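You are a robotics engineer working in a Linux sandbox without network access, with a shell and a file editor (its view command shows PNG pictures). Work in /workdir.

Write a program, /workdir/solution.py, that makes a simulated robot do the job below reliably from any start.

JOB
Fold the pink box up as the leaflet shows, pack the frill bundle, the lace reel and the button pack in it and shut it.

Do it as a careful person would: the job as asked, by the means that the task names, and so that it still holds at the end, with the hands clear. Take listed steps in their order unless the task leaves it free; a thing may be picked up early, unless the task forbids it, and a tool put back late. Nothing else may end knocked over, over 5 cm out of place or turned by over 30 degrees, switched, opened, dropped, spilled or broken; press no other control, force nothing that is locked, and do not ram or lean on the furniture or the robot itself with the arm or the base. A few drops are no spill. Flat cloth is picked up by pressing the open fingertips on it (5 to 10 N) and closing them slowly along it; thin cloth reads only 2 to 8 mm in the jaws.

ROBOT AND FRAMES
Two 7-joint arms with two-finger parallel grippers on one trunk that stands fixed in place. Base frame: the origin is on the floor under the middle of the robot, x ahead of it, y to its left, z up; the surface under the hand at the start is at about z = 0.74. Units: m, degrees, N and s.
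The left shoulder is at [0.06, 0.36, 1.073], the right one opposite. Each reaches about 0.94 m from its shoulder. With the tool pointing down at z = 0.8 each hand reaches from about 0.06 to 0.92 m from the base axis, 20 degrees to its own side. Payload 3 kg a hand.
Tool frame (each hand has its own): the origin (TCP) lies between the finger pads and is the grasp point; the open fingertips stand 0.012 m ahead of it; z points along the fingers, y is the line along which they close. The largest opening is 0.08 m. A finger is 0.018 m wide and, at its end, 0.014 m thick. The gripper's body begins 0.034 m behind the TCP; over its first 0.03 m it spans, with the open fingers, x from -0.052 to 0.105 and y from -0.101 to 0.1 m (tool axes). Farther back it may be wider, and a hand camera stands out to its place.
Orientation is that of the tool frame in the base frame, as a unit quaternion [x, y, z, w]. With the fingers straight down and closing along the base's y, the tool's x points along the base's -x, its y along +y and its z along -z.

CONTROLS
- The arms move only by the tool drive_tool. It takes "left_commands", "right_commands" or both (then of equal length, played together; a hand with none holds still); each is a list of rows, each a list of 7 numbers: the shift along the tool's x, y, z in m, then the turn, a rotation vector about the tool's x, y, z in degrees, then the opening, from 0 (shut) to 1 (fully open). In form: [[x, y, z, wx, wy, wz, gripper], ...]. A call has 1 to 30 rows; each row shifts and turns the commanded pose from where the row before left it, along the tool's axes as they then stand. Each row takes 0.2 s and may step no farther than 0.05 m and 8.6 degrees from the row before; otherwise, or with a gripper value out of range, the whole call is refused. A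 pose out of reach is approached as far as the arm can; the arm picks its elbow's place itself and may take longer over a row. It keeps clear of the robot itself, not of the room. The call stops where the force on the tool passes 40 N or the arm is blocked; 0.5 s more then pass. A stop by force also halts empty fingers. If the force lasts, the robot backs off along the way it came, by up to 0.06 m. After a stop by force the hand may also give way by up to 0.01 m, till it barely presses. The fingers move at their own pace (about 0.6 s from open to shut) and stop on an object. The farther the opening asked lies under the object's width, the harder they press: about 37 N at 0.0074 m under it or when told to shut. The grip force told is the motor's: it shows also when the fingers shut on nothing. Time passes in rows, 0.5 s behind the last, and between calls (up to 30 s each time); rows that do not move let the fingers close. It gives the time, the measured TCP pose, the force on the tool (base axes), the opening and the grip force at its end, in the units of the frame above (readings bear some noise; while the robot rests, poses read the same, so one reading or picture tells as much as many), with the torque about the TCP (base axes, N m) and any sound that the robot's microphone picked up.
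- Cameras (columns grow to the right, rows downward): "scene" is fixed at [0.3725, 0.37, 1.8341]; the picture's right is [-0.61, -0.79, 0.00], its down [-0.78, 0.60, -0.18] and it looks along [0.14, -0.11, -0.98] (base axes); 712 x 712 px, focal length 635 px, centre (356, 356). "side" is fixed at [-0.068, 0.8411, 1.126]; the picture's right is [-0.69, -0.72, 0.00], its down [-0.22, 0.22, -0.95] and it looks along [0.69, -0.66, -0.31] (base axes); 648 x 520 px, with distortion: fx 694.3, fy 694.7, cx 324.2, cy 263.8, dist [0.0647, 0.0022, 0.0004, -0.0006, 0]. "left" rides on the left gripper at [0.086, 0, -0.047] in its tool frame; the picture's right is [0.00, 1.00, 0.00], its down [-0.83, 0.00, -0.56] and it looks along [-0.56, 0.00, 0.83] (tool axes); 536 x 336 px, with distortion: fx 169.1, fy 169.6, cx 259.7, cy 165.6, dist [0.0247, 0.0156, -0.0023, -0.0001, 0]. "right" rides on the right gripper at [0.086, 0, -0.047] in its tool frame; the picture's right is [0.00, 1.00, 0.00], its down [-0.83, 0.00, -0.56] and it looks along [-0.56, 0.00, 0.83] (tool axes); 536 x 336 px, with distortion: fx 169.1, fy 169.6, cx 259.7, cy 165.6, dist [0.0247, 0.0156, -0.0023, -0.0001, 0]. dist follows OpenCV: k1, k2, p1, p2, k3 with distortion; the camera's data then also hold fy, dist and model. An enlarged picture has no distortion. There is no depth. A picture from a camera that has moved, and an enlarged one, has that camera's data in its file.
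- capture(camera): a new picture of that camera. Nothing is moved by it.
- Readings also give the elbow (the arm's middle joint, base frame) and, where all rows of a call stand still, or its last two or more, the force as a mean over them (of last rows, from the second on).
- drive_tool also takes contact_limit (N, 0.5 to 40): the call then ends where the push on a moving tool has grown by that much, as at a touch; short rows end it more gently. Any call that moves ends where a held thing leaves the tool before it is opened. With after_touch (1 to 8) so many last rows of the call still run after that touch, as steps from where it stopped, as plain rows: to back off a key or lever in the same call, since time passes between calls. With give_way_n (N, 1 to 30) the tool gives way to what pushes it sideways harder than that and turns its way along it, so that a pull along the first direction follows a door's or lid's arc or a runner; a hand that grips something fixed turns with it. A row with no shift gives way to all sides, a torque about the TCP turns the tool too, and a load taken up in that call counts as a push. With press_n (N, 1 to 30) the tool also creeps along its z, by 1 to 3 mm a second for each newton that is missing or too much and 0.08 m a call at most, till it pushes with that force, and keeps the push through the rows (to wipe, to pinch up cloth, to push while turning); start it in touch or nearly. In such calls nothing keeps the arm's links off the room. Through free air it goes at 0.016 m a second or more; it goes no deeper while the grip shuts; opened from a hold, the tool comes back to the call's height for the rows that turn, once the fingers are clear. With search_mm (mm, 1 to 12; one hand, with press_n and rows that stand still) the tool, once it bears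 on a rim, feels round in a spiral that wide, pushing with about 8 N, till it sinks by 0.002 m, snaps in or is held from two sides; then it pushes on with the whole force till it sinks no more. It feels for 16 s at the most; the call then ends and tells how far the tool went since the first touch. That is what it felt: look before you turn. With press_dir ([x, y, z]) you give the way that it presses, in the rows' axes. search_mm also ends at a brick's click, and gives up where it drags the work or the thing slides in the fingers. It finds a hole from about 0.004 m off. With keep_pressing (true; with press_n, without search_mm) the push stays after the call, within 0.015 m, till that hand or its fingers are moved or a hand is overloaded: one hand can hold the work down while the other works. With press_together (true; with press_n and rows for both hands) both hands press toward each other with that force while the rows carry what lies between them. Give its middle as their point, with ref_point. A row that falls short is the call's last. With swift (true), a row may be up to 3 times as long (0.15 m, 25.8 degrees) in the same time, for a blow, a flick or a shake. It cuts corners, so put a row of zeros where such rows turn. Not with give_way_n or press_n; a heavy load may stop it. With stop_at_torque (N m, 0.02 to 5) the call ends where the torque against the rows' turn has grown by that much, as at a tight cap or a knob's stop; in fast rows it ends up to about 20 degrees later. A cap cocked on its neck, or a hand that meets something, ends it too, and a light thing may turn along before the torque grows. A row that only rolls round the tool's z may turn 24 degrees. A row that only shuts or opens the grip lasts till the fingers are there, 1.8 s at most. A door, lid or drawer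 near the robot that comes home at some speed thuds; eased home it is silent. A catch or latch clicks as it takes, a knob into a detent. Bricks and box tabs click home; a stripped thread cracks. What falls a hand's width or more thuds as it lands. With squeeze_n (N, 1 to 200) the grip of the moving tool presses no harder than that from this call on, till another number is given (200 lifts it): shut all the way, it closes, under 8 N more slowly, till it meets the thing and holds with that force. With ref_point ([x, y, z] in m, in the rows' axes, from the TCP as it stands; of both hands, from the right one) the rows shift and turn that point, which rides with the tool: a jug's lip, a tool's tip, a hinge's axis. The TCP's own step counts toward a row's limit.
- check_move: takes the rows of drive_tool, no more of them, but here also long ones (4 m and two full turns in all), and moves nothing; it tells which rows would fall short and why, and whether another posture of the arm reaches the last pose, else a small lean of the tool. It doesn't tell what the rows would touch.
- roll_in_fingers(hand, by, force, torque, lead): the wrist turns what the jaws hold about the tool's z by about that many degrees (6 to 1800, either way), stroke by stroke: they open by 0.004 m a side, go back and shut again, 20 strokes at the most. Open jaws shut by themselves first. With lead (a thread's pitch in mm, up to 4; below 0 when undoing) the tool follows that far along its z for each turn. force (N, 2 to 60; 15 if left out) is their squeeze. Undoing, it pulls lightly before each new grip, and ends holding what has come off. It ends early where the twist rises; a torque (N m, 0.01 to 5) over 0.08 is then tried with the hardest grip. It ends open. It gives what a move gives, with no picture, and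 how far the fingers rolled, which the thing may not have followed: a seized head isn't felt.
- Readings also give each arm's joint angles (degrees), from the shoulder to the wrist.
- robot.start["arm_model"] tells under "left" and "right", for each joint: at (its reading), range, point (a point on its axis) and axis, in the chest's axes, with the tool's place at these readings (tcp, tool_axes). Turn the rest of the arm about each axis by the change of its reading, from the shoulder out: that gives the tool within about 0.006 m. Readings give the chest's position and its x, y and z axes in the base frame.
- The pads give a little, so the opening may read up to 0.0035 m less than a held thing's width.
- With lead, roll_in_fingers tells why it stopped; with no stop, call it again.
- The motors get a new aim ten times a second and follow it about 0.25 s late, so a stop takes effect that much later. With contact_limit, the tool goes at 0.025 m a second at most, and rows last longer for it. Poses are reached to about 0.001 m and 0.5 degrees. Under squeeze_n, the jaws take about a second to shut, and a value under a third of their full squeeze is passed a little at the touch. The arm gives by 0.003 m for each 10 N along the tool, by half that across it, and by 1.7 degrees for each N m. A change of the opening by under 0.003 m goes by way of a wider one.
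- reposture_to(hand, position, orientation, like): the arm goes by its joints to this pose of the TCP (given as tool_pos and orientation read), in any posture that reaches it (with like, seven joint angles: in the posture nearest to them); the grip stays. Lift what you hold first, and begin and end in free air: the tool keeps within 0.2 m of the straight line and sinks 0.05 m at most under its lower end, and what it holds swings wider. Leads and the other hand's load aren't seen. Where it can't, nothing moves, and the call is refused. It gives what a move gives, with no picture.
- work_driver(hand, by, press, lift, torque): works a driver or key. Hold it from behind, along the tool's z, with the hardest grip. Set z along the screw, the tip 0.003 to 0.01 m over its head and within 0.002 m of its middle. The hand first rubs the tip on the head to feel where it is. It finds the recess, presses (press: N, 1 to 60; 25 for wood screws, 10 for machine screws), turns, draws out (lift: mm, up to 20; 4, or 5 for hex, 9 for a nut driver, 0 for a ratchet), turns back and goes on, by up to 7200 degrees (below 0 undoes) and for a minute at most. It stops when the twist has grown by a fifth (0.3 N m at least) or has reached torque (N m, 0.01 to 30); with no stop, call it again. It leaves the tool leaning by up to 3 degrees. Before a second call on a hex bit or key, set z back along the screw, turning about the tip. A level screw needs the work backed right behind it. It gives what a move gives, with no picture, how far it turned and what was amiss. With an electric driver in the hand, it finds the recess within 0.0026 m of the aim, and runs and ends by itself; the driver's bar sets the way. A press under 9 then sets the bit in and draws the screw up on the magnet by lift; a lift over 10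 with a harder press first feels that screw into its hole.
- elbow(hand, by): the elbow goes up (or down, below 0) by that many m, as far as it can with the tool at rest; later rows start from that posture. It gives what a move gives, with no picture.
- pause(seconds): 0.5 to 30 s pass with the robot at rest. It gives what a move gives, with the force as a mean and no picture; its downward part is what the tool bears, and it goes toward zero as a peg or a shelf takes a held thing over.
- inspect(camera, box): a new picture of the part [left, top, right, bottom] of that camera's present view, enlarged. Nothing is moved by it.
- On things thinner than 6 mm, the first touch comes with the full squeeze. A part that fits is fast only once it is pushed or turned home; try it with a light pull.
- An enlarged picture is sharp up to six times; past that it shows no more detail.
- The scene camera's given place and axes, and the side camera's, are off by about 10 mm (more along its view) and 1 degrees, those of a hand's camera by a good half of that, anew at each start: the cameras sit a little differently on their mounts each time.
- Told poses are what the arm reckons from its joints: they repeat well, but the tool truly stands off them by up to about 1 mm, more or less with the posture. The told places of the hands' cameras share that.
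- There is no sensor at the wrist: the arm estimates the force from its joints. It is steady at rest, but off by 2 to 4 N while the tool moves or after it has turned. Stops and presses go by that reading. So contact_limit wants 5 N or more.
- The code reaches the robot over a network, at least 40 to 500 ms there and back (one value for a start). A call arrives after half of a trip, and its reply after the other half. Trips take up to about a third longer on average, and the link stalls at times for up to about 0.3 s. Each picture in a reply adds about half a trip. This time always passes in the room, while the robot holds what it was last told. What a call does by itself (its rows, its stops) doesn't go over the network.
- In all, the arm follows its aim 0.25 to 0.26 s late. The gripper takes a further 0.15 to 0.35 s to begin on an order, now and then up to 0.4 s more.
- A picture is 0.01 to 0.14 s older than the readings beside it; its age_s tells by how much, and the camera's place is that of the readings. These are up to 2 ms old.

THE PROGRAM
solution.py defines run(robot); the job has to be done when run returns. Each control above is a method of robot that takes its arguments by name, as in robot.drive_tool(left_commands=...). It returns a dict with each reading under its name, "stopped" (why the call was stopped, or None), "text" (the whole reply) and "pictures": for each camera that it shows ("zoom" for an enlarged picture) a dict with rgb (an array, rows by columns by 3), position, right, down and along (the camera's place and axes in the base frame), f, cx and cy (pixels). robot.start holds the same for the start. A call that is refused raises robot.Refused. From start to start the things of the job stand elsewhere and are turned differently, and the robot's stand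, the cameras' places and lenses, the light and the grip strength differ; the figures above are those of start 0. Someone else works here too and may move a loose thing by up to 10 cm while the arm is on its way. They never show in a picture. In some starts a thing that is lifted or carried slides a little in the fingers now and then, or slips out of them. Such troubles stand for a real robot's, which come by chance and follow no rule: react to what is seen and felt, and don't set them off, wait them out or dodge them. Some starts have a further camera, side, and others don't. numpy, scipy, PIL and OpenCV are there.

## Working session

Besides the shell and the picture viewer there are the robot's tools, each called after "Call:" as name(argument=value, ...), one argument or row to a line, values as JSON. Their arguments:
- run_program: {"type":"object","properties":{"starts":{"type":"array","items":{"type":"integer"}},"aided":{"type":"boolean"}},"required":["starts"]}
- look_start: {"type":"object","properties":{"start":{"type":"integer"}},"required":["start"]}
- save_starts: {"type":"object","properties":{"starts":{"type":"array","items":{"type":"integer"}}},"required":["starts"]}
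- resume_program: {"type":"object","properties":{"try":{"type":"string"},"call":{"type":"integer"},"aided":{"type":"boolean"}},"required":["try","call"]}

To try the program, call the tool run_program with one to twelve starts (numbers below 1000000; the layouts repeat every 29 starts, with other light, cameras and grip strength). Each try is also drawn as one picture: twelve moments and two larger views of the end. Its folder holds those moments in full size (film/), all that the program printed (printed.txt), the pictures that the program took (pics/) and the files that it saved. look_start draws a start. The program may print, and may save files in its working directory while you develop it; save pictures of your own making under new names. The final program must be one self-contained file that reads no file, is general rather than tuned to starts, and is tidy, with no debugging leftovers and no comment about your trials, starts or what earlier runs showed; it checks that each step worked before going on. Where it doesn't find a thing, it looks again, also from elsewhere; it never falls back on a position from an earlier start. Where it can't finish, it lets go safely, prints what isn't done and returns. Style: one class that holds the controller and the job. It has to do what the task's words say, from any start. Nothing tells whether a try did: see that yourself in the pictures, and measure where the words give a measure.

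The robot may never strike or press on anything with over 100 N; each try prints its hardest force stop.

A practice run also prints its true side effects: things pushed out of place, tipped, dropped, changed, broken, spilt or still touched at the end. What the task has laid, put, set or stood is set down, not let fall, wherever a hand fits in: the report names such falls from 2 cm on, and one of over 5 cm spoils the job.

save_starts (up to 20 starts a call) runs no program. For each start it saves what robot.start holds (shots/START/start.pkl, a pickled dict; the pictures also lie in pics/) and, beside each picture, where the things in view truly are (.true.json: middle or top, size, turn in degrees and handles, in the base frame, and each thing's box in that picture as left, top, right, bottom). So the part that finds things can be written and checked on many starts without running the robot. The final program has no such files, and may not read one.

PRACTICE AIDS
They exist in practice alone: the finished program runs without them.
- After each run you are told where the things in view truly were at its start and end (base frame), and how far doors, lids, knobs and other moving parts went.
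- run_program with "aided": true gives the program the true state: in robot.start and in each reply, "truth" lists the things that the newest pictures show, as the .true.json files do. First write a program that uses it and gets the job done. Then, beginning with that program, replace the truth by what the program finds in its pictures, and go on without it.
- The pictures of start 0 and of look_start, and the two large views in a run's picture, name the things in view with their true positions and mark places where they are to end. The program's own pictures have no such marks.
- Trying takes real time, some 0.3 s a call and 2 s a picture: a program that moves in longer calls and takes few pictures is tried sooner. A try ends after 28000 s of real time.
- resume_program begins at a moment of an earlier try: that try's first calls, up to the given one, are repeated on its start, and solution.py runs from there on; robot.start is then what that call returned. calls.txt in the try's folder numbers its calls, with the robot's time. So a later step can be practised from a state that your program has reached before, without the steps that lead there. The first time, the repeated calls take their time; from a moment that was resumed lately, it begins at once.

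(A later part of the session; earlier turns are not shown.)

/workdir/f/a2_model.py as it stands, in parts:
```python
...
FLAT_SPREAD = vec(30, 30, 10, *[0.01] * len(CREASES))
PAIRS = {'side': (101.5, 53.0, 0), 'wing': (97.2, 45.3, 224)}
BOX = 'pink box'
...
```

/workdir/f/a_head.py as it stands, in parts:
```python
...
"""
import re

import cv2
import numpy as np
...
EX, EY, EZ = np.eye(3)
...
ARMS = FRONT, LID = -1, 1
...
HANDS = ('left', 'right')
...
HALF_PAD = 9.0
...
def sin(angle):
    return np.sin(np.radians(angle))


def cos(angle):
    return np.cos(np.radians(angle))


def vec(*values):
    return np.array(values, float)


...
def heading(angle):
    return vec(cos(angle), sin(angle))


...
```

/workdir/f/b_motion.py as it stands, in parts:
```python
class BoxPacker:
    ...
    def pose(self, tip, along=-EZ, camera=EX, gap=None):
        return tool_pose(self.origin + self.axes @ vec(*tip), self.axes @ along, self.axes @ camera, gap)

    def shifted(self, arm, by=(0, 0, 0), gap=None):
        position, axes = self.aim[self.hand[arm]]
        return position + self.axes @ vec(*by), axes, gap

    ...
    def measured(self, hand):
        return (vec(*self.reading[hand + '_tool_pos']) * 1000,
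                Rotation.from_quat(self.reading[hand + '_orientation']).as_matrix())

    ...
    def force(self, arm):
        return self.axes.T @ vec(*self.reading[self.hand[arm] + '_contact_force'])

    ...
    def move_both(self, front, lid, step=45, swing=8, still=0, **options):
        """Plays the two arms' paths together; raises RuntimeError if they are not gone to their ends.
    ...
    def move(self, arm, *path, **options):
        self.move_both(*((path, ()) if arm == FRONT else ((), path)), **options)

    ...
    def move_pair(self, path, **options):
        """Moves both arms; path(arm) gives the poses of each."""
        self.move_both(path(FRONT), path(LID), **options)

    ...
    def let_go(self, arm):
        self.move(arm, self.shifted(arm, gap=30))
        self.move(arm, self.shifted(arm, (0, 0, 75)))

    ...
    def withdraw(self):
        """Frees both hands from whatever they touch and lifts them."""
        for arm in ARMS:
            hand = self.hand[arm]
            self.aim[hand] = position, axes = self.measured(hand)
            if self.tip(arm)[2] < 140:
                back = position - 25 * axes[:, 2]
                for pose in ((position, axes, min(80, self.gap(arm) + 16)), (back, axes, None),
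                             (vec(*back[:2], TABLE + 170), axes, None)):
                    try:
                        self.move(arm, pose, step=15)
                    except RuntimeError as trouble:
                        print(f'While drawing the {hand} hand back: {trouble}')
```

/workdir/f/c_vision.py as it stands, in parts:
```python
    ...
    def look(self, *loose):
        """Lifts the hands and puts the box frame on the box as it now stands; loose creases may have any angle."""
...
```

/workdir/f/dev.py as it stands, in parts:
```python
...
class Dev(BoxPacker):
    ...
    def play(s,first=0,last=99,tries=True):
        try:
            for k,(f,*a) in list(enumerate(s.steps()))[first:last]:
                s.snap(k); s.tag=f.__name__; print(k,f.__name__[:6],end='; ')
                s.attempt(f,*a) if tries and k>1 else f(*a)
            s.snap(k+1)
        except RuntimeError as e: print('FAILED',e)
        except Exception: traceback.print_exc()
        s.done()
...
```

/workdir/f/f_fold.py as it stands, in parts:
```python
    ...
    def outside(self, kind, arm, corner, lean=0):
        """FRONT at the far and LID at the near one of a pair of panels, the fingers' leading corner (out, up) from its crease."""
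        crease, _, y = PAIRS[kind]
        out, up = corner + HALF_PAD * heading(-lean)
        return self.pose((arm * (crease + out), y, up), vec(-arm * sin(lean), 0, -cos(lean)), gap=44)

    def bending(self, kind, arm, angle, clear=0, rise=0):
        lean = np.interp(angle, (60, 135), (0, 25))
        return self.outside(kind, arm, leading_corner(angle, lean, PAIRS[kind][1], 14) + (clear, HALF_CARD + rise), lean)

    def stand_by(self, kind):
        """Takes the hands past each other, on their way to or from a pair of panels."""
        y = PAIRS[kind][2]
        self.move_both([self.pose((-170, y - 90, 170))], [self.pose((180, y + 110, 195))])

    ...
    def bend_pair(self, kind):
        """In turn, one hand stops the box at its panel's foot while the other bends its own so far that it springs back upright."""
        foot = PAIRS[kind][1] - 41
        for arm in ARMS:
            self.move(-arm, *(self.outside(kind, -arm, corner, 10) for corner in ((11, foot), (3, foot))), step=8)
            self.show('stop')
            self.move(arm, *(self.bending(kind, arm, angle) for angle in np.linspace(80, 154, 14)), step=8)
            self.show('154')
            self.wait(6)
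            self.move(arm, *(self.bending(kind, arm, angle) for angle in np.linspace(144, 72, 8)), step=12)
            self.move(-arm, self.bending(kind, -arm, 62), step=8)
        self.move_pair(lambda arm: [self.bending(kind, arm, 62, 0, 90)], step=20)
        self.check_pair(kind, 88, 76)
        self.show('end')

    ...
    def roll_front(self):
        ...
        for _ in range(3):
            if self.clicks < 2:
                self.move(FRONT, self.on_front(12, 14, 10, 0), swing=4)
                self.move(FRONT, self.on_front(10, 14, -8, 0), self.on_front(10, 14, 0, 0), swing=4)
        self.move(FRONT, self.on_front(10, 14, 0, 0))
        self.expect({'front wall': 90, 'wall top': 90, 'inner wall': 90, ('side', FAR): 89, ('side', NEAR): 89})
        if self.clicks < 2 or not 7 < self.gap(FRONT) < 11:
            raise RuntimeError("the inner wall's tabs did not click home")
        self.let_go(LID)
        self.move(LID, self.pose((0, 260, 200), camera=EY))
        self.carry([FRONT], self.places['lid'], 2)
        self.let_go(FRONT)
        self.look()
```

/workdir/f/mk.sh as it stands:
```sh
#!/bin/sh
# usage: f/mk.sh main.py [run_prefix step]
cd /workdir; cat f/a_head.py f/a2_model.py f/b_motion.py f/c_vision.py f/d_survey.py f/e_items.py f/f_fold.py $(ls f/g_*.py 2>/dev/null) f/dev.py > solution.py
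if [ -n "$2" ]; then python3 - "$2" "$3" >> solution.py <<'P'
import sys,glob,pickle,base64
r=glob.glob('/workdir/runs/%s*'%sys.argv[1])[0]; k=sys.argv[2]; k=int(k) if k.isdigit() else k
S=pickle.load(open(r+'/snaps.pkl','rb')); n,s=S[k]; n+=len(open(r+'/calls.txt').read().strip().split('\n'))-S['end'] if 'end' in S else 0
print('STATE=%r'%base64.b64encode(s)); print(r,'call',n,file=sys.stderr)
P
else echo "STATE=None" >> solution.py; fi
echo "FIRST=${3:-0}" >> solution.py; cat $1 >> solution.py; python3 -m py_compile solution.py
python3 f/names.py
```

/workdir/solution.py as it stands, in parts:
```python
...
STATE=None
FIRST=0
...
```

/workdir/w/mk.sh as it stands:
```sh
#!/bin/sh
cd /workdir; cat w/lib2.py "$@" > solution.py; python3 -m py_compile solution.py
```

View /workdir/start0/pics/000_scene.png

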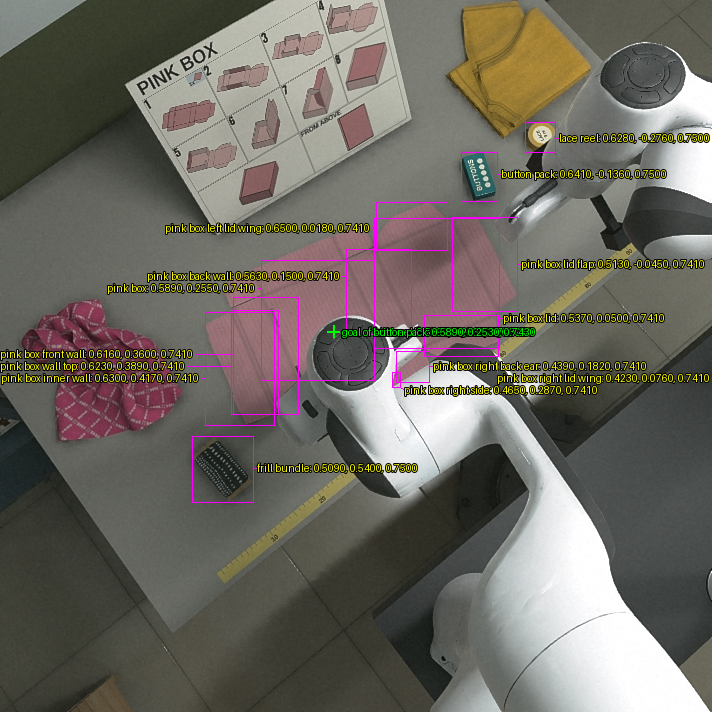

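View /workdir/w/leaf.png

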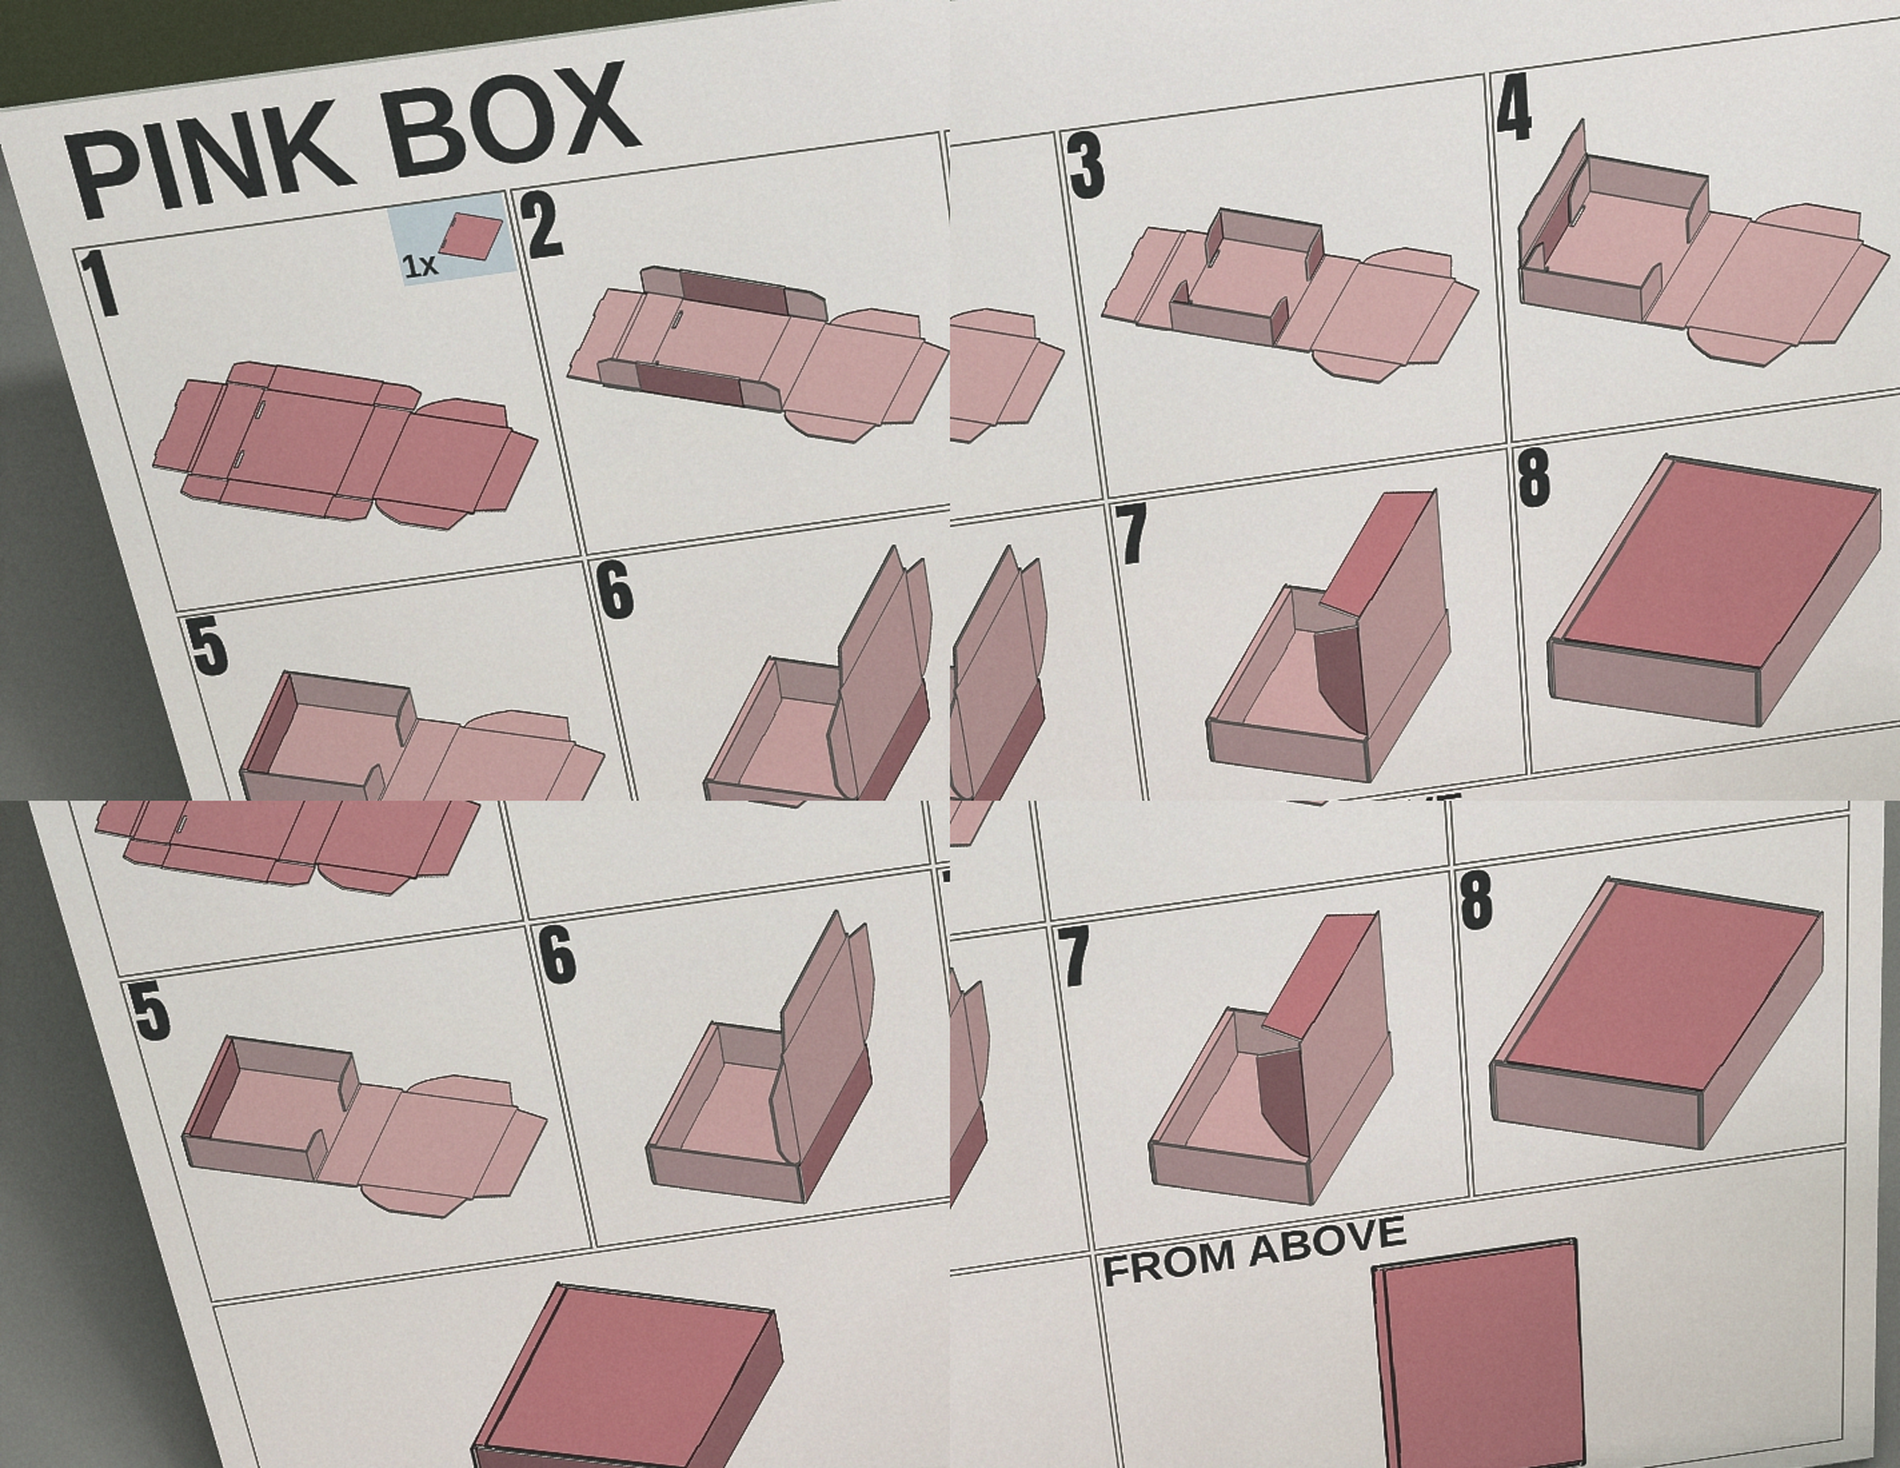

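```bash
cd /workdir; ls runs | tail -20; cat runs/048_start9*/printed.txt | head -30; cat runs/048_start15*/printed.txt | head -30; tail -8 runs/048_start9*/calls.txt | cut -c1-250
```

```text
035_start9
036_start0
037_start20
037_start9
038_start20
038_start9
039_start9
040_start9
041_start20
041_start9
042_start20
043_start20
044_start20
045_start20
046_start15
046_start9
047_start15
047_start9
048_start15
048_start9
0 prepar;   frill z368 0.87 e[2.9 1.1 1.9]
1 clear_;   STOP 40: F(279,-174,290) F(1,-1,-1) g80.0 L(-324,383,41) F(2,-2,0) g0.0  |1,0 y0 t0
    []
FAILED stopped in row 1 (right hand): the held thing left the tool; the commanded pose is now the measured one
t 74.4 calls 40 bench [np.float64(515.0), np.float64(515.0)]  |1,0 y0 t0
0 prepar;   frill z368 0.59 e[ 1.  -2.6 -3.2]
1 clear_;   frill z188 0.88 e[ 5.3 -1.1  1.2]
2 slide_; 3 start_;   STOP 47: F(-172,-1,81) F(-1,0,-0) g43.9 L(177,48,132) F(-4,2,0) g43.9  |0,-0 y1 t0
    ['left hand out of reach, approached as far as the arm can: row 3 (row 3: the arm would meet the other arm; short by 0.03 m and 2.0 degrees)']
FAILED a pose is out of reach
t 75.0 calls 47 bench [np.float64(480.0), np.float64(480.0)]  |0,-0 y1 t0
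33 62.7 s capture
34 65.1 s drive_tool
35 65.6 s capture
36 67.7 s drive_tool
37 69.5 s drive_tool
38 71.7 s drive_tool
39 73.3 s drive_tool
40 74.4 s drive_tool
```

```bash
cd /workdir/f; python3 - <<'E'
import re
def sub(f,a,b):
    s=open(f).read(); assert s.count(a)==1,(f,a,s.count(a)); open(f,'w').write(s.replace(a,b))
sub('a2_model.py',"PAIRS = {'side': (101.5, 53.0, 0), 'wing': (97.2, 45.3, 224)}",
"""Pair = namedtuple('Pair', 'crease width middle stagger gap')
PAIRS = {'side': Pair(101.5, 53.0, -1, 20, 76), 'wing': Pair(97.2, 45.3, 224, 2, 44)}""")
sub('a_head.py',"import re\n","import re\nfrom collections import namedtuple\n")
sub('f_fold.py',"""        crease, _, y = PAIRS[kind]
        out, up = corner + HALF_PAD * heading(-lean)
        return self.pose((arm * (crease + out), y, up), vec(-arm * sin(lean), 0, -cos(lean)), gap=44)
""","""        pair = PAIRS[kind]
        out, up = corner + HALF_PAD * heading(-lean)
        return self.pose((arm * (pair.crease + out), pair.middle + arm * pair.stagger, up),
                         vec(-arm * sin(lean), 0, -cos(lean)), gap=pair.gap)
""")
sub('f_fold.py',"PAIRS[kind][1], 14","PAIRS[kind].width, 14")
sub('f_fold.py',"y = PAIRS[kind][2]","y = PAIRS[kind].middle")
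sub('f_fold.py',"foot = PAIRS[kind][1] - 41","foot = PAIRS[kind].width - 41")
sub('b_motion.py',"self.move(arm, pose, step=15)","self.move(arm, pose, step=15, squeeze_n=200)")
sub('dev.py',"if tries and k>1","if tries and k>0")
E
cat > m1.py <<'E'
def run(robot):
    d=Dev(robot,STATE); d.guided=True; d.play(FIRST,tries=True)
E
cd ..; f/mk.sh f/m1.py
```

```text
(no output)
```

Call:
run_program(
  starts=[9,15],
  aided=true,
)

```text
start 9: the program ran to its end; ended at 546 s after 249 calls; force stops 0; side effects: box front is still touched; box inner is still touched; box right side is still touched; picture: runs/049_start9/film.png
truly, at the start (base frame, m): pink box middle [0.565, 0.156, 0.741], turned 149.0 degrees; frill bundle middle [0.526, 0.456, 0.75], turned -107.0 degrees; pink box inside top [0.564, 0.155, 0.743], turned 149.0 degrees; lace reel middle [0.509, -0.227, 0.75], turned 30.0 degrees; button pack middle [0.643, -0.34, 0.75], turned -81.0 degrees; pink box right front ear middle [0.512, 0.315, 0.741], turned to -0.0 degrees (shut 90.0, open 0.0); pink box right side middle [0.456, 0.223, 0.741], turned to 0.0 degrees (shut 90.0, open 0.0); pink box front wall middle [0.621, 0.249, 0.741], turned to -0.0 degrees (shut 90.0, open 0.0); pink box wall top middle [0.637, 0.274, 0.741], turned to -0.0 degrees (shut 90.0, open 0.0); pink box inner wall middle [0.652, 0.299, 0.741], turned to -0.0 degrees (shut 90.0, open 0.0); pink box left lid wing middle [0.554, -0.088, 0.741], turned to 0.0 degrees (shut 90.0, open 0.0); pink box right back ear middle [0.4, 0.131, 0.741], turned to 0.0 degrees (shut 90.0, open 0.0); pink box lid flap middle [0.404, -0.108, 0.741], turned to 0.0 degrees (shut 90.0, open 0.0); pink box lid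 middle [0.455, -0.024, 0.741], turned to -0.0 degrees (shut 90.0, open 0.0); pink box back wall middle [0.509, 0.064, 0.741], turned to -0.0 degrees (shut 90.0, open 0.0); pink box left back ear middle [0.618, -0.002, 0.741], turned to 0.0 degrees (shut 90.0, open 0.0)
truly, at the end (base frame, m): pink box middle [0.528, 0.041, 0.742], turned -180.0 degrees; frill bundle middle [0.526, 0.456, 0.75], turned -107.0 degrees; pink box inside top [0.528, 0.039, 0.743], turned -180.0 degrees; lace reel middle [0.51, -0.37, 0.75], turned 29.0 degrees; button pack middle [0.607, -0.383, 0.75], turned -90.0 degrees; pink box front wall middle [0.528, 0.122, 0.768], turned to 89.6 degrees (shut 90.0, open 0.0); pink box inner wall middle [0.528, 0.116, 0.769], turned to 98.3 degrees (shut 90.0, open 0.0); pink box wall top middle [0.528, 0.119, 0.795], turned to 82.1 degrees (shut 90.0, open 0.0); pink box right back ear middle [0.456, -0.041, 0.768], turned to 83.4 degrees (shut 90.0, open 0.0); pink box right side middle [0.426, 0.041, 0.768], turned to 89.9 degrees (shut 90.0, open 0.0); pink box left front ear middle [0.601, 0.119, 0.769], turned to 89.6 degrees (shut 90.0, open 0.0); pink box right front ear middle [0.456, 0.119, 0.768], turned to 89.6 degrees (shut 90.0, open 0.0); pink box left side middle [0.63, 0.041, 0.768], turned to 88.9 degrees (shut 90.0, open 0.0); pink box back wall middle [0.528, -0.068, 0.742], turned to -0.1 degrees (shut 90.0, open 0.0); pink box left back ear middle [0.601, -0.042, 0.769], turned to 80.9 degrees (shut 90.0, open 0.0); pink box right lid wing middle [0.411, -0.174, 0.742], turned to 0.5 degrees (shut 90.0, open 0.0)
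truly, parts that move: pink box right front ear turns from 90 (shut) to 0 (open) degrees: -0 at the start, -19.1 to 143.3 on the way, 89.6 at the end; pink box right side turns from 90 (shut) to 0 (open) degrees: 0 at the start, -1.7 to 144.7 on the way, 89.9 at the end; pink box front wall turns from 90 (shut) to 0 (open) degrees: -0 at the start, -0 to 90.5 on the way, 89.6 at the end; pink box wall top turns from 90 (shut) to 0 (open) degrees: -0 at the start, -0 to 98.1 on the way, 82.1 at the end; pink box inner wall turns from 90 (shut) to 0 (open) degrees: -0 at the start, -0 to 108.8 on the way, 98.3 at the end; pink box left lid wing turns from 90 (shut) to 0 (open) degrees: 0 at the start, 0 to 0.7 on the way, 0.5 at the end; pink box right back ear turns from 90 (shut) to 0 (open) degrees: 0 at the start, -19.4 to 144.4 on the way, 83.4 at the end; pink box lid flap turns from 90 (shut) to 0 (open) degrees: 0 at the start, 0 to 0 on the way, 0 at the end
0 prepar;   frill z368 0.87 e[ 2.6 -0.1  1.1]
1 clear_; 2 slide_;   look 0.98 e[ 1.5 -0.  -0.2]  
3 start_;   72: F(-129,-22,52) F(-7,-3,9) g76.2 L(128,19,50) F(13,6,12) g75.7 sF=71 sN=66 |-2,-2 y1 t0
  look 0.97 e[ 2.   0.2 -0.3] sF=40/39 sN=36/36 
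4 fold_s;   stop: F(-120,-21,39) F(-4,0,-0) g76.0 L(115,20,11) F(6,3,-3) g76.0 sF=82 sN=78 |-2,0 y1 t0
  154: F(-80,-20,24) F(-6,-2,14) g75.7 L(115,19,11) F(5,3,-3) g76.0 sF=139 eFf=-4 eFb=-4 sN=82 |1,0 y0 t0
  stop: F(-114,-21,11) F(-3,0,1) g76.0 L(138,20,34) F(3,2,-1) g76.0 sF=96 sN=56 |-3,1 y1 t0
  154: F(-115,-21,11) F(-5,-1,-1) g76.0 L(78,19,23) F(10,6,11) g76.0 sN=140 eNf=-6 eNb=-6 |-4,0 y1 t0
  look 0.98 e[ 2.2 -0.8 -0. ] sF=87/84 sN=86/85 
  end: F(1,-190,200) F(2,-2,0) g80.0 L(3,260,199) F(2,1,-2) g80.0 sF=84 sN=85 |2,-1 y0 t0
5 fold_e;   look 0.99 e[ 2.3 -1.  -0.3] eFb=83/82 
6 fold_e;   look 0.98 e[ 2.4 -0.3 -0.1] eFf=86/85 
7 fold_e;   look 0.99 e[ 1.7 -0.7 -0.4] eNb=83/84 
8 fold_e;   look 0.99 e[ 2.1 -0.8  0. ] eNf=99/83 
9 roll_f; the inner wall's tabs did not click home; trying again.
  look 0.98 e[ 1.8 -0.7 -0.4] wt=17/0 iw=-12/-0 
  STOP 193: F(-20,-78,13) F(1,-2,-1) g9.2 L(102,46,99) F(1,1,-2) g29.7 fw=90 wt=81 iw=100 sF=89 eFf=90 eFb=81 sN=90 eNf=90 eNb=84 |1,1 y0 t0
    ['right hand out of reach, approached as far as the arm can: row 2 (row 2: the arm would meet the other arm; short by 0.009 m and 0.0 degrees)']
a pose is out of reach; trying again.
  look 0.99 e[ 1.5  0.  -0.2] iw=90/99 
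the inner wall's tabs did not click home; trying again.
  look 0.99 e[ 1.5  0.1 -0.4]  
FAILED the inner wall's tabs did not click home
t 546.0 calls 249 bench [np.float64(515.0), np.float64(515.0)]  |0,0 y-0 t0

start 15: the program ran to its end; ended at 382 s after 224 calls; force stops 3, the hardest at 40 N; side effects: box front is still touched; box inner is still touched; box left side is still touched; picture: runs/049_start15/film.png
truly, at the start (base frame, m): pink box middle [0.461, -0.08, 0.741], turned 24.0 degrees; frill bundle middle [0.507, 0.34, 0.75], turned 96.0 degrees; pink box inside top [0.461, -0.078, 0.743], turned 24.0 degrees; lace reel middle [0.499, -0.544, 0.75], turned -15.0 degrees; button pack middle [0.4, -0.47, 0.75], turned -50.0 degrees; box leaflet middle [0.815, -0.066, 0.873], turned -103.0 degrees; pink box right side middle [0.579, -0.028, 0.741], turned to 0.0 degrees (shut 90.0, open 0.0); pink box right front ear middle [0.622, -0.126, 0.741], turned to -0.0 degrees (shut 90.0, open 0.0); pink box right back ear middle [0.535, 0.071, 0.741], turned to 0.0 degrees (shut 90.0, open 0.0); pink box inner wall middle [0.53, -0.233, 0.741], turned to -0.0 degrees (shut 90.0, open 0.0); pink box left front ear middle [0.388, -0.23, 0.741], turned to -0.0 degrees (shut 90.0, open 0.0); pink box wall top middle [0.518, -0.206, 0.741], turned to -0.0 degrees (shut 90.0, open 0.0); pink box right lid wing middle [0.482, 0.164, 0.741], turned to 0.0 degrees (shut 90.0, open 0.0); pink box front wall middle [0.505, -0.179, 0.741], turned to -0.0 degrees (shut 90.0, open 0.0); pink box back wall middle [0.418, 0.019, 0.741], turned to -0.0 degrees (shut 90.0, open 0.0); yellow t-shirt middle [0.672, -0.544, 0.748], its own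 corners (two of the hem, then the upper outer ends) [[0.738, -0.423, 0.742], [0.731, -0.424, 0.756], [0.809, -0.524, 0.749], [0.819, -0.535, 0.75]], the middle of its top edge [0.576, -0.446, 0.763], 32% lying open
truly, at the end (base frame, m): pink box middle [0.429, -0.046, 0.742], turned -28.0 degrees; frill bundle middle [0.456, 0.401, 0.75], turned 91.0 degrees; pink box inside top [0.43, -0.045, 0.743], turned -28.0 degrees; lace reel middle [0.499, -0.544, 0.75], turned -15.0 degrees; button pack middle [0.4, -0.47, 0.75], turned -50.0 degrees; pink box inner wall middle [0.399, -0.103, 0.77], turned to 59.3 degrees (shut 90.0, open 0.0); pink box front wall middle [0.391, -0.118, 0.769], turned to 90.4 degrees (shut 90.0, open 0.0); pink box wall top middle [0.393, -0.115, 0.795], turned to 97.9 degrees (shut 90.0, open 0.0); pink box left back ear middle [0.403, 0.061, 0.768], turned to 81.3 degrees (shut 90.0, open 0.0); pink box right front ear middle [0.457, -0.149, 0.768], turned to 90.3 degrees (shut 90.0, open 0.0); pink box left side middle [0.339, 0.001, 0.769], turned to 90.2 degrees (shut 90.0, open 0.0); pink box left front ear middle [0.329, -0.082, 0.768], turned to 90.0 degrees (shut 90.0, open 0.0); pink box right side middle [0.519, -0.093, 0.769], turned to 90.6 degrees (shut 90.0, open 0.0); pink box back wall middle [0.479, 0.05, 0.742], turned to -0.2 degrees (shut 90.0, open 0.0); pink box right back ear middle [0.532, -0.006, 0.768], turned to 80.9 degrees (shut 90.0, open 0.0); pink box left lid wing middle [0.425, 0.198, 0.742], turned to 0.8 degrees (shut 90.0, open 0.0)
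truly, parts that move: pink box right side turns from 90 (shut) to 0 (open) degrees: 0 at the start, -0.5 to 144.6 on the way, 90.6 at the end; pink box right front ear turns from 90 (shut) to 0 (open) degrees: -0 at the start, -18.7 to 144.5 on the way, 90.3 at the end; pink box right back ear turns from 90 (shut) to 0 (open) degrees: 0 at the start, -18.9 to 141.9 on the way, 80.9 at the end; pink box inner wall turns from 90 (shut) to 0 (open) degrees: -0 at the start, -0 to 59.3 on the way, 59.3 at the end; pink box left front ear turns from 90 (shut) to 0 (open) degrees: -0 at the start, -25.9 to 144.2 on the way, 90 at the end; pink box wall top turns from 90 (shut) to 0 (open) degrees: -0 at the start, -0 to 97.9 on the way, 97.9 at the end; pink box right lid wing turns from 90 (shut) to 0 (open) degrees: 0 at the start, 0 to 0.2 on the way, 0.2 at the end; pink box front wall turns from 90 (shut) to 0 (open) degrees: -0 at the start, -0.1 to 90.5 on the way, 90.4 at the end
 measured one; trying again.
the blank did not follow the hands; trying again.
3 start_;   72: F(-125,-21,46) F(1,-1,-0) g76.0 L(124,19,44) F(-3,3,1) g76.0  |-4,-2 y-1 t0
a side did not stay up; trying again.
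  look 0.99 e[ 0.9 -0.4 -0.3]  
  72: F(-128,-22,52) F(-6,-5,7) g76.0 L(127,18,52) F(3,6,14) g75.9 sF=72 sN=70 |-1,-2 y-0 t0
4 fold_s;   STOP 128: F(-119,-21,38) F(-2,-1,-1) g76.0 L(121,18,35) F(-2,4,3) g76.0 sF=81 sN=78 |-0,1 y-0 t0
    []
stopped in row 3 (left hand): the force on the tool passed its limit at 40 N (the readings are from after the stop); the commanded pose is now the measured one; trying again.
  look 0.99 e[ 0.9  0.3 -0.5]  
  stop: F(-120,-21,38) F(-2,-2,0) g76.0 L(114,19,11) F(2,2,1) g76.0 sF=78 sN=82 |1,-1 y-0 t0
  154: F(-80,-21,23) F(-8,-2,14) g76.0 L(114,19,10) F(4,1,1) g76.0 sF=140 eFf=-4 eFb=-4 |2,-0 y-0 t0
  stop: F(-118,-20,19) F(-9,-2,19) g76.2 L(137,19,34) F(-1,3,1) g76.0 sF=84 sN=63 |-2,-2 y2 t0
  154: F(-118,-21,19) F(-6,-1,18) g76.0 L(80,20,22) F(14,8,20) g76.6 sN=141 eNf=-6 eNb=-6 |-3,-1 y2 t0
  end: F(0,-189,199) F(3,1,-1) g80.0 L(5,260,200) F(1,-1,1) g80.0 sN=86 eNf=-10 eNb=-10 |1,-1 y0 t0
5 fold_e; 6 fold_e;   look 0.98 e[ 1.7  0.1 -0.1] eFf=88/83 
7 fold_e; 8 fold_e; 9 roll_f; Traceback (most recent call last):
  File "solution.py", line 1144, in play
    s.attempt(f,*a) if tries and k>0 else f(*a)
    ~~~~~~~~~^^^^^^
  File "solution.py", line 1043, in attempt
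    return step(*arguments)
  File "solution.py", line 974, in roll_front
    self.move(FRONT, self.on_front(32, 22), self.on_front(28, 18), self.on_front(24, 14), still=3)
    ~~~~~~~~~^^^^^^^^^^^^^^^^^^^^^^^^^^^^^^^^^^^^^^^^^^^^^^^^^^^^^^^^^^^^^^^^^^^^^^^^^^^^^^^^^^^^^
  File "solution.py", line 243, in move
    self.move_both(*((path, ()) if arm == FRONT else ((), path)), **options)
    ~~~~~~~~~~~~~~^^^^^^^^^^^^^^^^^^^^^^^^^^^^^^^^^^^^^^^^^^^^^^^^^^^^^^^^^^
  File "solution.py", line 1128, in move_both
    try: super().move_both(front,lid,**kw)
         ~~~~~~~~~~~~~~~~~^^^^^^^^^^^^^^^^
  File "solution.py", line 236, in move_both
    return self.move_both(*(poses[min(row, len(poses) - 1):] for poses in rest), step, swing, still, **options)
           ~~~~~~~~~~~~~~^^^^^^^^^^^^^^^^^^^^^^^^^^^^^^^^^^^^^^^^^^^^^^^^^^^^^^^^^^^^^^^^^^^^^^^^^^^^^^^^^^^^^^
TypeError: Dev.move_both() takes 3 positional arguments but 6 were given
t 381.6 calls 224 bench [np.float64(480.0), np.float64(480.0)] fw=90 wt=98 iw=59 sF=91 eFf=90 eFb=81 sN=90 eNf=90 eNb=81 |0,2 y0 t0
```

```bash
cd /workdir; head -12 runs/049_start15/printed.txt | cut -c1-220; grep -n "" runs/049_start9/calls.txt | sed -n '160,200p' | awk '{printf "%s %s %s; ",$1,$2,$4}'; ls runs/049_start9 runs/049_start9/film
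```

```text
0 prepar;   frill z368 0.60 e[ 1.4 -2.4 -5.6]
1 clear_;   frill z189 0.89 e[ 5.7 -1.6 -1.3]
  frill z368 0.65 e[-2.9 -2.6 -2.8]
2 slide_;   STOP 37: F(0,-218,2) F(2,4,-1) g80.0 L(1,353,3) F(-1,0,1) g80.0  |1,1 y1 t0
    []
stopped in row 7 (left hand): the force on the tool passed its limit at 40 N (the readings are from after the stop); the commanded pose is now the measured one; trying again.
  look 0.99 e[ 1.1 -0.3 -0.5] wt=-9/-0 iw=8/-0 
  STOP 52: F(0,-217,2) F(3,4,-2) g80.0 L(0,353,3) F(-1,0,1) g80.0  |0,0 y0 t0
    []
stopped in row 7 (left hand): the force on the tool passed its limit at 40 N (the readings are from after the stop); the commanded pose is now the measured one; trying again.
the blank did not follow the hands; trying again.
3 start_;   72: F(-125,-21,46) F(1,-1,-0) g76.0 L(124,19,44) F(-3,3,1) g76.0  |-4,-2 y-1 t0
160:160 359.7 drive_tool; 161:161 361.3 drive_tool; 162:162 363.6 drive_tool; 163:163 364.8 drive_tool; 164:164 366.3 drive_tool; 165:165 367.7 drive_tool; 166:166 370.2 drive_tool; 167:167 372.2 drive_tool; 168:168 373.6 drive_tool; 169:169 375.9 drive_tool; 170:170 379.9 drive_tool; 171:171 380.3 capture; 172:172 381.0 capture; 173:173 384.3 drive_tool; 174:174 386.2 drive_tool; 175:175 387.8 drive_tool; 176:176 389.7 drive_tool; 177:177 393.7 drive_tool; 178:178 395.2 drive_tool; 179:179 397.8 drive_tool; 180:180 400.8 drive_tool; 181:181 403.3 drive_tool; 182:182 406.9 drive_tool; 183:183 409.0 drive_tool; 184:184 410.9 drive_tool; 185:185 413.0 drive_tool; 186:186 415.9 drive_tool; 187:187 417.4 drive_tool; 188:188 420.3 drive_tool; 189:189 421.8 drive_tool; 190:190 424.2 drive_tool; 191:191 425.3 drive_tool; 192:192 426.9 drive_tool; 193:193 428.2 drive_tool; 194:194 429.8 drive_tool; 195:195 431.1 drive_tool; 196:196 433.7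 drive_tool; 197:197 435.2 drive_tool; 198:198 436.6 drive_tool; 199:199 438.1 drive_tool; 200:200 442.1 drive_tool; runs/049_start9:
calls.txt
film
film.png
log.pkl
pics
printed.txt
snaps.pkl
solution.py

runs/049_start9/film:
00_0s.png
01_25s.png
02_56s.png
03_79s.png
04_103s.png
05_134s.png
06_176s.png
07_226s.png
08_282s.png
09_350s.png
10_458s.png
11_546s.png
```

View /workdir/runs/049_start9/film.png

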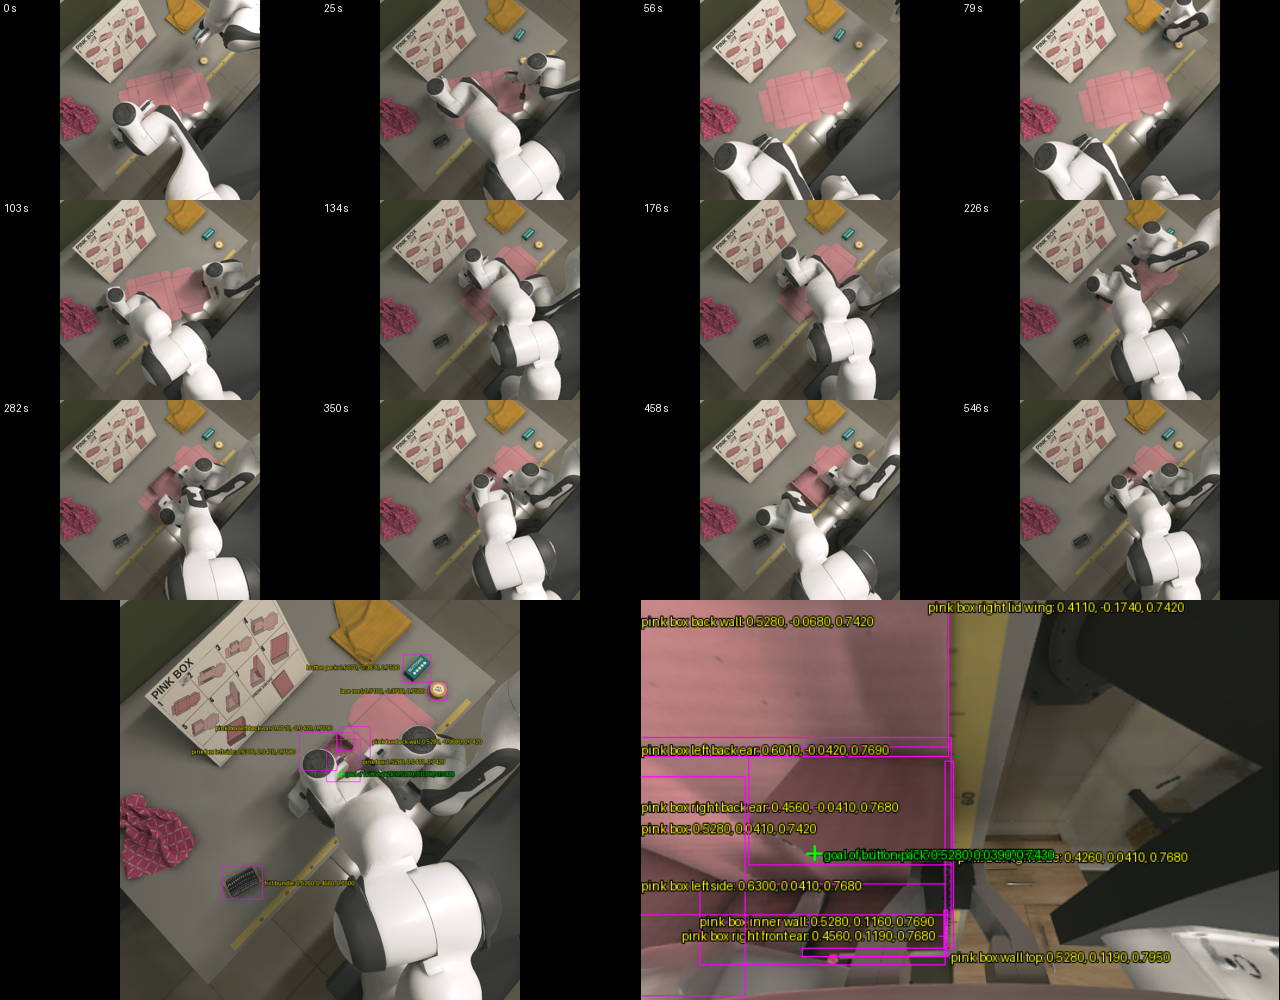

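```bash
cd /workdir/f; python3 - <<'E'
def sub(f,a,b):
    s=open(f).read(); assert s.count(a)==1,(f,a,s.count(a)); open(f,'w').write(s.replace(a,b))
sub('b_motion.py',"return self.move_both(*(poses[min(row, len(poses) - 1):] for poses in rest), step, swing, still, **options)",
"return self.move_both(*(poses[min(row, len(poses) - 1):] for poses in rest),\n                                      step=step, swing=swing, still=still, **options)")
sub('f_fold.py',"""        foot = PAIRS[kind].width - 41
        for arm in ARMS:
            self.move(-arm, *(self.outside(kind, -arm, corner, 10) for corner in ((11, foot), (3, foot))), step=8)
""","""        top = PAIRS[kind].width
        for arm in ARMS:
            self.move(-arm, *(self.outside(kind, -arm, corner, 20) for corner in ((10, top - 15), (7, top - 33), (3, top - 41))), step=8)
""")
sub('f_fold.py',"""        self.let_go(LID)
        self.move(LID, self.pose((0, 260, 200), camera=EY))
""","""        self.let_go(LID)
        self.move(LID, self.shifted(LID, (0, 100, 30)), self.pose((0, 260, 200), camera=EY))
""")
E
cat > m2.py <<'E'
def run(robot):
    d=Dev(robot,STATE); d.look(); ends={FRONT: 196.7, LID: 331.9}
    def at(arm, height, clear=12):
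        out, up = vec(ends[arm] + clear, height) + HALF_PAD * heading(12)
        return d.pose((0, arm * out, up), vec(0, arm * sin(12), -cos(12)), arm * EY, 80)
    d.move_pair(lambda arm: [at(arm, 90), at(arm, 25), at(arm,5)],still=2)
    print([d.reading[h+'_joint angles'] for h in HANDS])
    def rep(h):
        print(h,*[f"z{h+d.measured(d.hand[a])[0][2]-at(a,h)[0][2]:.2f} F{d.force(a)}" for a in ARMS])
    rep(5)
    for h in (3,2,1.5,1,0.5,0,-0.5,-1,-1.5,-2,-1,0,0.5,1):
        try: d.move_pair(lambda arm:[at(arm,h)],still=2)
        except RuntimeError as e: print(str(e)[:60])
        rep(h)
E
cd ..; f/mk.sh f/m2.py 049_start15 2
```

```text
/workdir/runs/049_start15 call 31
```

Call:
resume_program(
  try="049_start15",
  call=31,
)

```text
start 15: the program ran to its end; ended at 70 s after 18 calls; force stops 0; side effects: none; picture: runs/050_start15/film.png
truly, at the start (base frame, m): pink box middle [0.461, -0.08, 0.741], turned 24.0 degrees; frill bundle middle [0.507, 0.34, 0.75], turned 96.0 degrees; pink box inside top [0.461, -0.078, 0.743], turned 24.0 degrees; lace reel middle [0.499, -0.544, 0.75], turned -15.0 degrees; button pack middle [0.4, -0.47, 0.75], turned -50.0 degrees; box leaflet middle [0.815, -0.066, 0.873], turned -103.0 degrees; pink box right side middle [0.579, -0.028, 0.741], turned to 0.0 degrees (shut 90.0, open 0.0); pink box right front ear middle [0.622, -0.126, 0.741], turned to -0.0 degrees (shut 90.0, open 0.0); pink box right back ear middle [0.535, 0.071, 0.741], turned to 0.0 degrees (shut 90.0, open 0.0); pink box inner wall middle [0.53, -0.233, 0.741], turned to -0.0 degrees (shut 90.0, open 0.0); pink box left front ear middle [0.388, -0.23, 0.741], turned to -0.0 degrees (shut 90.0, open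 0.0); pink box wall top middle [0.518, -0.206, 0.741], turned to -0.0 degrees (shut 90.0, open 0.0); pink box right lid wing middle [0.482, 0.164, 0.741], turned to 0.0 degrees (shut 90.0, open 0.0); pink box front wall middle [0.505, -0.179, 0.741], turned to -0.0 degrees (shut 90.0, open 0.0); pink box back wall middle [0.418, 0.019, 0.741], turned to -0.0 degrees (shut 90.0, open 0.0); yellow t-shirt middle [0.672, -0.544, 0.748], its own corners (two of the hem, then the upper outer ends) [[0.738, -0.423, 0.742], [0.731, -0.424, 0.756], [0.809, -0.524, 0.749], [0.819, -0.535, 0.75]], the middle of its top edge [0.576, -0.446, 0.763], 32% lying open
truly, at the end (base frame, m): pink box middle [0.461, -0.08, 0.741], turned 24.0 degrees; frill bundle middle [0.456, 0.401, 0.75], turned 91.0 degrees; pink box inside top [0.461, -0.078, 0.743], turned 24.0 degrees; lace reel middle [0.499, -0.544, 0.75], turned -15.0 degrees; button pack middle [0.4, -0.47, 0.75], turned -50.0 degrees; pink box lid flap middle [0.336, 0.204, 0.741], turned to 0.0 degrees (shut 90.0, open 0.0); pink box inner wall middle [0.53, -0.233, 0.741], turned to -0.0 degrees (shut 90.0, open 0.0); pink box wall top middle [0.518, -0.206, 0.741], turned to -0.0 degrees (shut 90.0, open 0.0); pink box front wall middle [0.505, -0.179, 0.741], turned to -0.0 degrees (shut 90.0, open 0.0); pink box lid middle [0.376, 0.113, 0.741], turned to 0.0 degrees (shut 90.0, open 0.0); pink box left front ear middle [0.388, -0.23, 0.741], turned to -0.0 degrees (shut 90.0, open 0.0); pink box right front ear middle [0.622, -0.126, 0.741], turned to -0.0 degrees (shut 90.0, open 0.0); pink box right lid wing middle [0.482, 0.164, 0.741], turned to 0.0 degrees (shut 90.0, open 0.0); pink box left lid wing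 middle [0.267, 0.069, 0.741], turned to 0.0 degrees (shut 90.0, open 0.0); pink box back wall middle [0.418, 0.019, 0.741], turned to -0.0 degrees (shut 90.0, open 0.0); pink box left side middle [0.344, -0.132, 0.741], turned to 0.0 degrees (shut 90.0, open 0.0)
truly, parts that move: pink box right side turns from 90 (shut) to 0 (open) degrees: 0 at the start, 0 to 0 on the way, 0 at the end; pink box right front ear turns from 90 (shut) to 0 (open) degrees: -0 at the start, -0 to -0 on the way, -0 at the end; pink box right back ear turns from 90 (shut) to 0 (open) degrees: 0 at the start, 0 to 0 on the way, 0 at the end; pink box inner wall turns from 90 (shut) to 0 (open) degrees: -0 at the start, -0 to -0 on the way, -0 at the end; pink box left front ear turns from 90 (shut) to 0 (open) degrees: -0 at the start, -0 to -0 on the way, -0 at the end; pink box wall top turns from 90 (shut) to 0 (open) degrees: -0 at the start, -0 to -0 on the way, -0 at the end; pink box right lid wing turns from 90 (shut) to 0 (open) degrees: 0 at the start, 0 to 0 on the way, 0 at the end; pink box front wall turns from 90 (shut) to 0 (open) degrees: -0 at the start, -0 to -0 on the way, -0 at the end
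  look 0.99 [462.1 -80.3  23.7] 
[[14.1, 14.0, 4.4, 164.1, -45.5, 13.9, -2.8], [42.3, 32.3, -26.6, 136.8, 9.3, 13.0, -103.1]]
5 z5.19 F[ 2.5  2.3 -3.5] z4.59 F[-1.8 -0.  -0.9]
3 z2.79 F[ 2.4  3.7 -2. ] z2.69 F[-1.8  0.2 -0.8]
2 z1.89 F[ 2.4  3.6 -0.9] z1.69 F[-0.8  0.2 -0.9]
1.5 z1.99 F[ 2.4  3.1 -0.7] z0.79 F[-1.3 -0.3  0.3]
1 z0.79 F[ 3.2  3.1 -0.6] z0.79 F[-1.  -0.3  0.6]
0.5 z0.89 F[ 2.9  3.3 -0.5] z0.69 F[-0.2  0.   4.8]
0 z0.19 F[2.5 3.4 0.2] z0.69 F[-0.3 -0.1  4.6]
-0.5 z0.19 F[ 2.7  3.5 -0.2] z0.69 F[-0.1  1.   9. ]
-1 z0.19 F[3.  2.9 1.6] z0.69 F[-0.1  1.   9. ]
-1.5 z0.19 F[3.8 2.9 4.5] z0.69 F[-0.1  1.8 13.4]
-2 z0.19 F[3.6 2.7 4.1] z0.69 F[ 0.4  1.9 12.8]
-1 z0.19 F[3.3 2.7 1.4] z0.69 F[0.2 1.3 9.4]
0 z0.29 F[ 3.   2.8 -1.1] z0.69 F[-0.6  0.3  5.9]
0.5 z0.29 F[ 2.7  2.6 -1.3] z0.69 F[-0.6  0.5  5.6]
1 z1.39 F[ 1.9  2.8 -1.5] z0.79 F[-1.3  0.3  1. ]
```

```bash
cd /workdir/f; cat > m2.py <<'E'
def run(robot):
    d=Dev(robot,STATE); d.look(); ends={FRONT: 196.7, LID: 331.9}; d.show=lambda t:None
    def at(arm, height, clear=12):
        out, up = vec(ends[arm] + clear, height) + HALF_PAD * heading(12)
        return d.pose((0, arm * out, up), vec(0, arm * sin(12), -cos(12)), arm * EY, 80)
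    d.move_pair(lambda arm: [at(arm, 90), at(arm, 25), at(arm,5)],still=2)
    z=lambda a,h=0:h+d.measured(d.hand[a])[0][2]-at(a,h)[0][2]
    def mv(p,**k):
        try: BoxPacker.move_both(d,p(FRONT),p(LID),**k); return ''
        except RuntimeError as e: return 'STOP'+str(e)[11:24]
    for step in (1.5,0.8,0.4,0.2):
        o=[]
        for i in range(6):
            mv(lambda a:[at(a,8,12+i),at(a,3.5,12+i)],step=4)
            r=mv(lambda a:[at(a,-1.2,12+i)],step=step); o.append(r or f'{z(FRONT):.1f}/{z(LID):.1f}')
        print(step,o)
    for off in (-0.6,-0.3,0,0.3,0.6):
        H={FRONT:0.2+off,LID:0.7+off}; o=[]
        mv(lambda a:[at(a,-1.2,12)],step=.3)
        for c in (35,12,35,12):
            r=mv(lambda a:[at(a,H[a],c)],step=1.5); o.append(r or f'{z(FRONT):.1f}/{z(LID):.1f} {d.force(FRONT)[2]:.0f}/{d.force(LID)[2]:.0f}')
        print(off,o)
E
cd ..; f/mk.sh f/m2.py 049_start15 2
```

```text
/workdir/runs/049_start15 call 31
```

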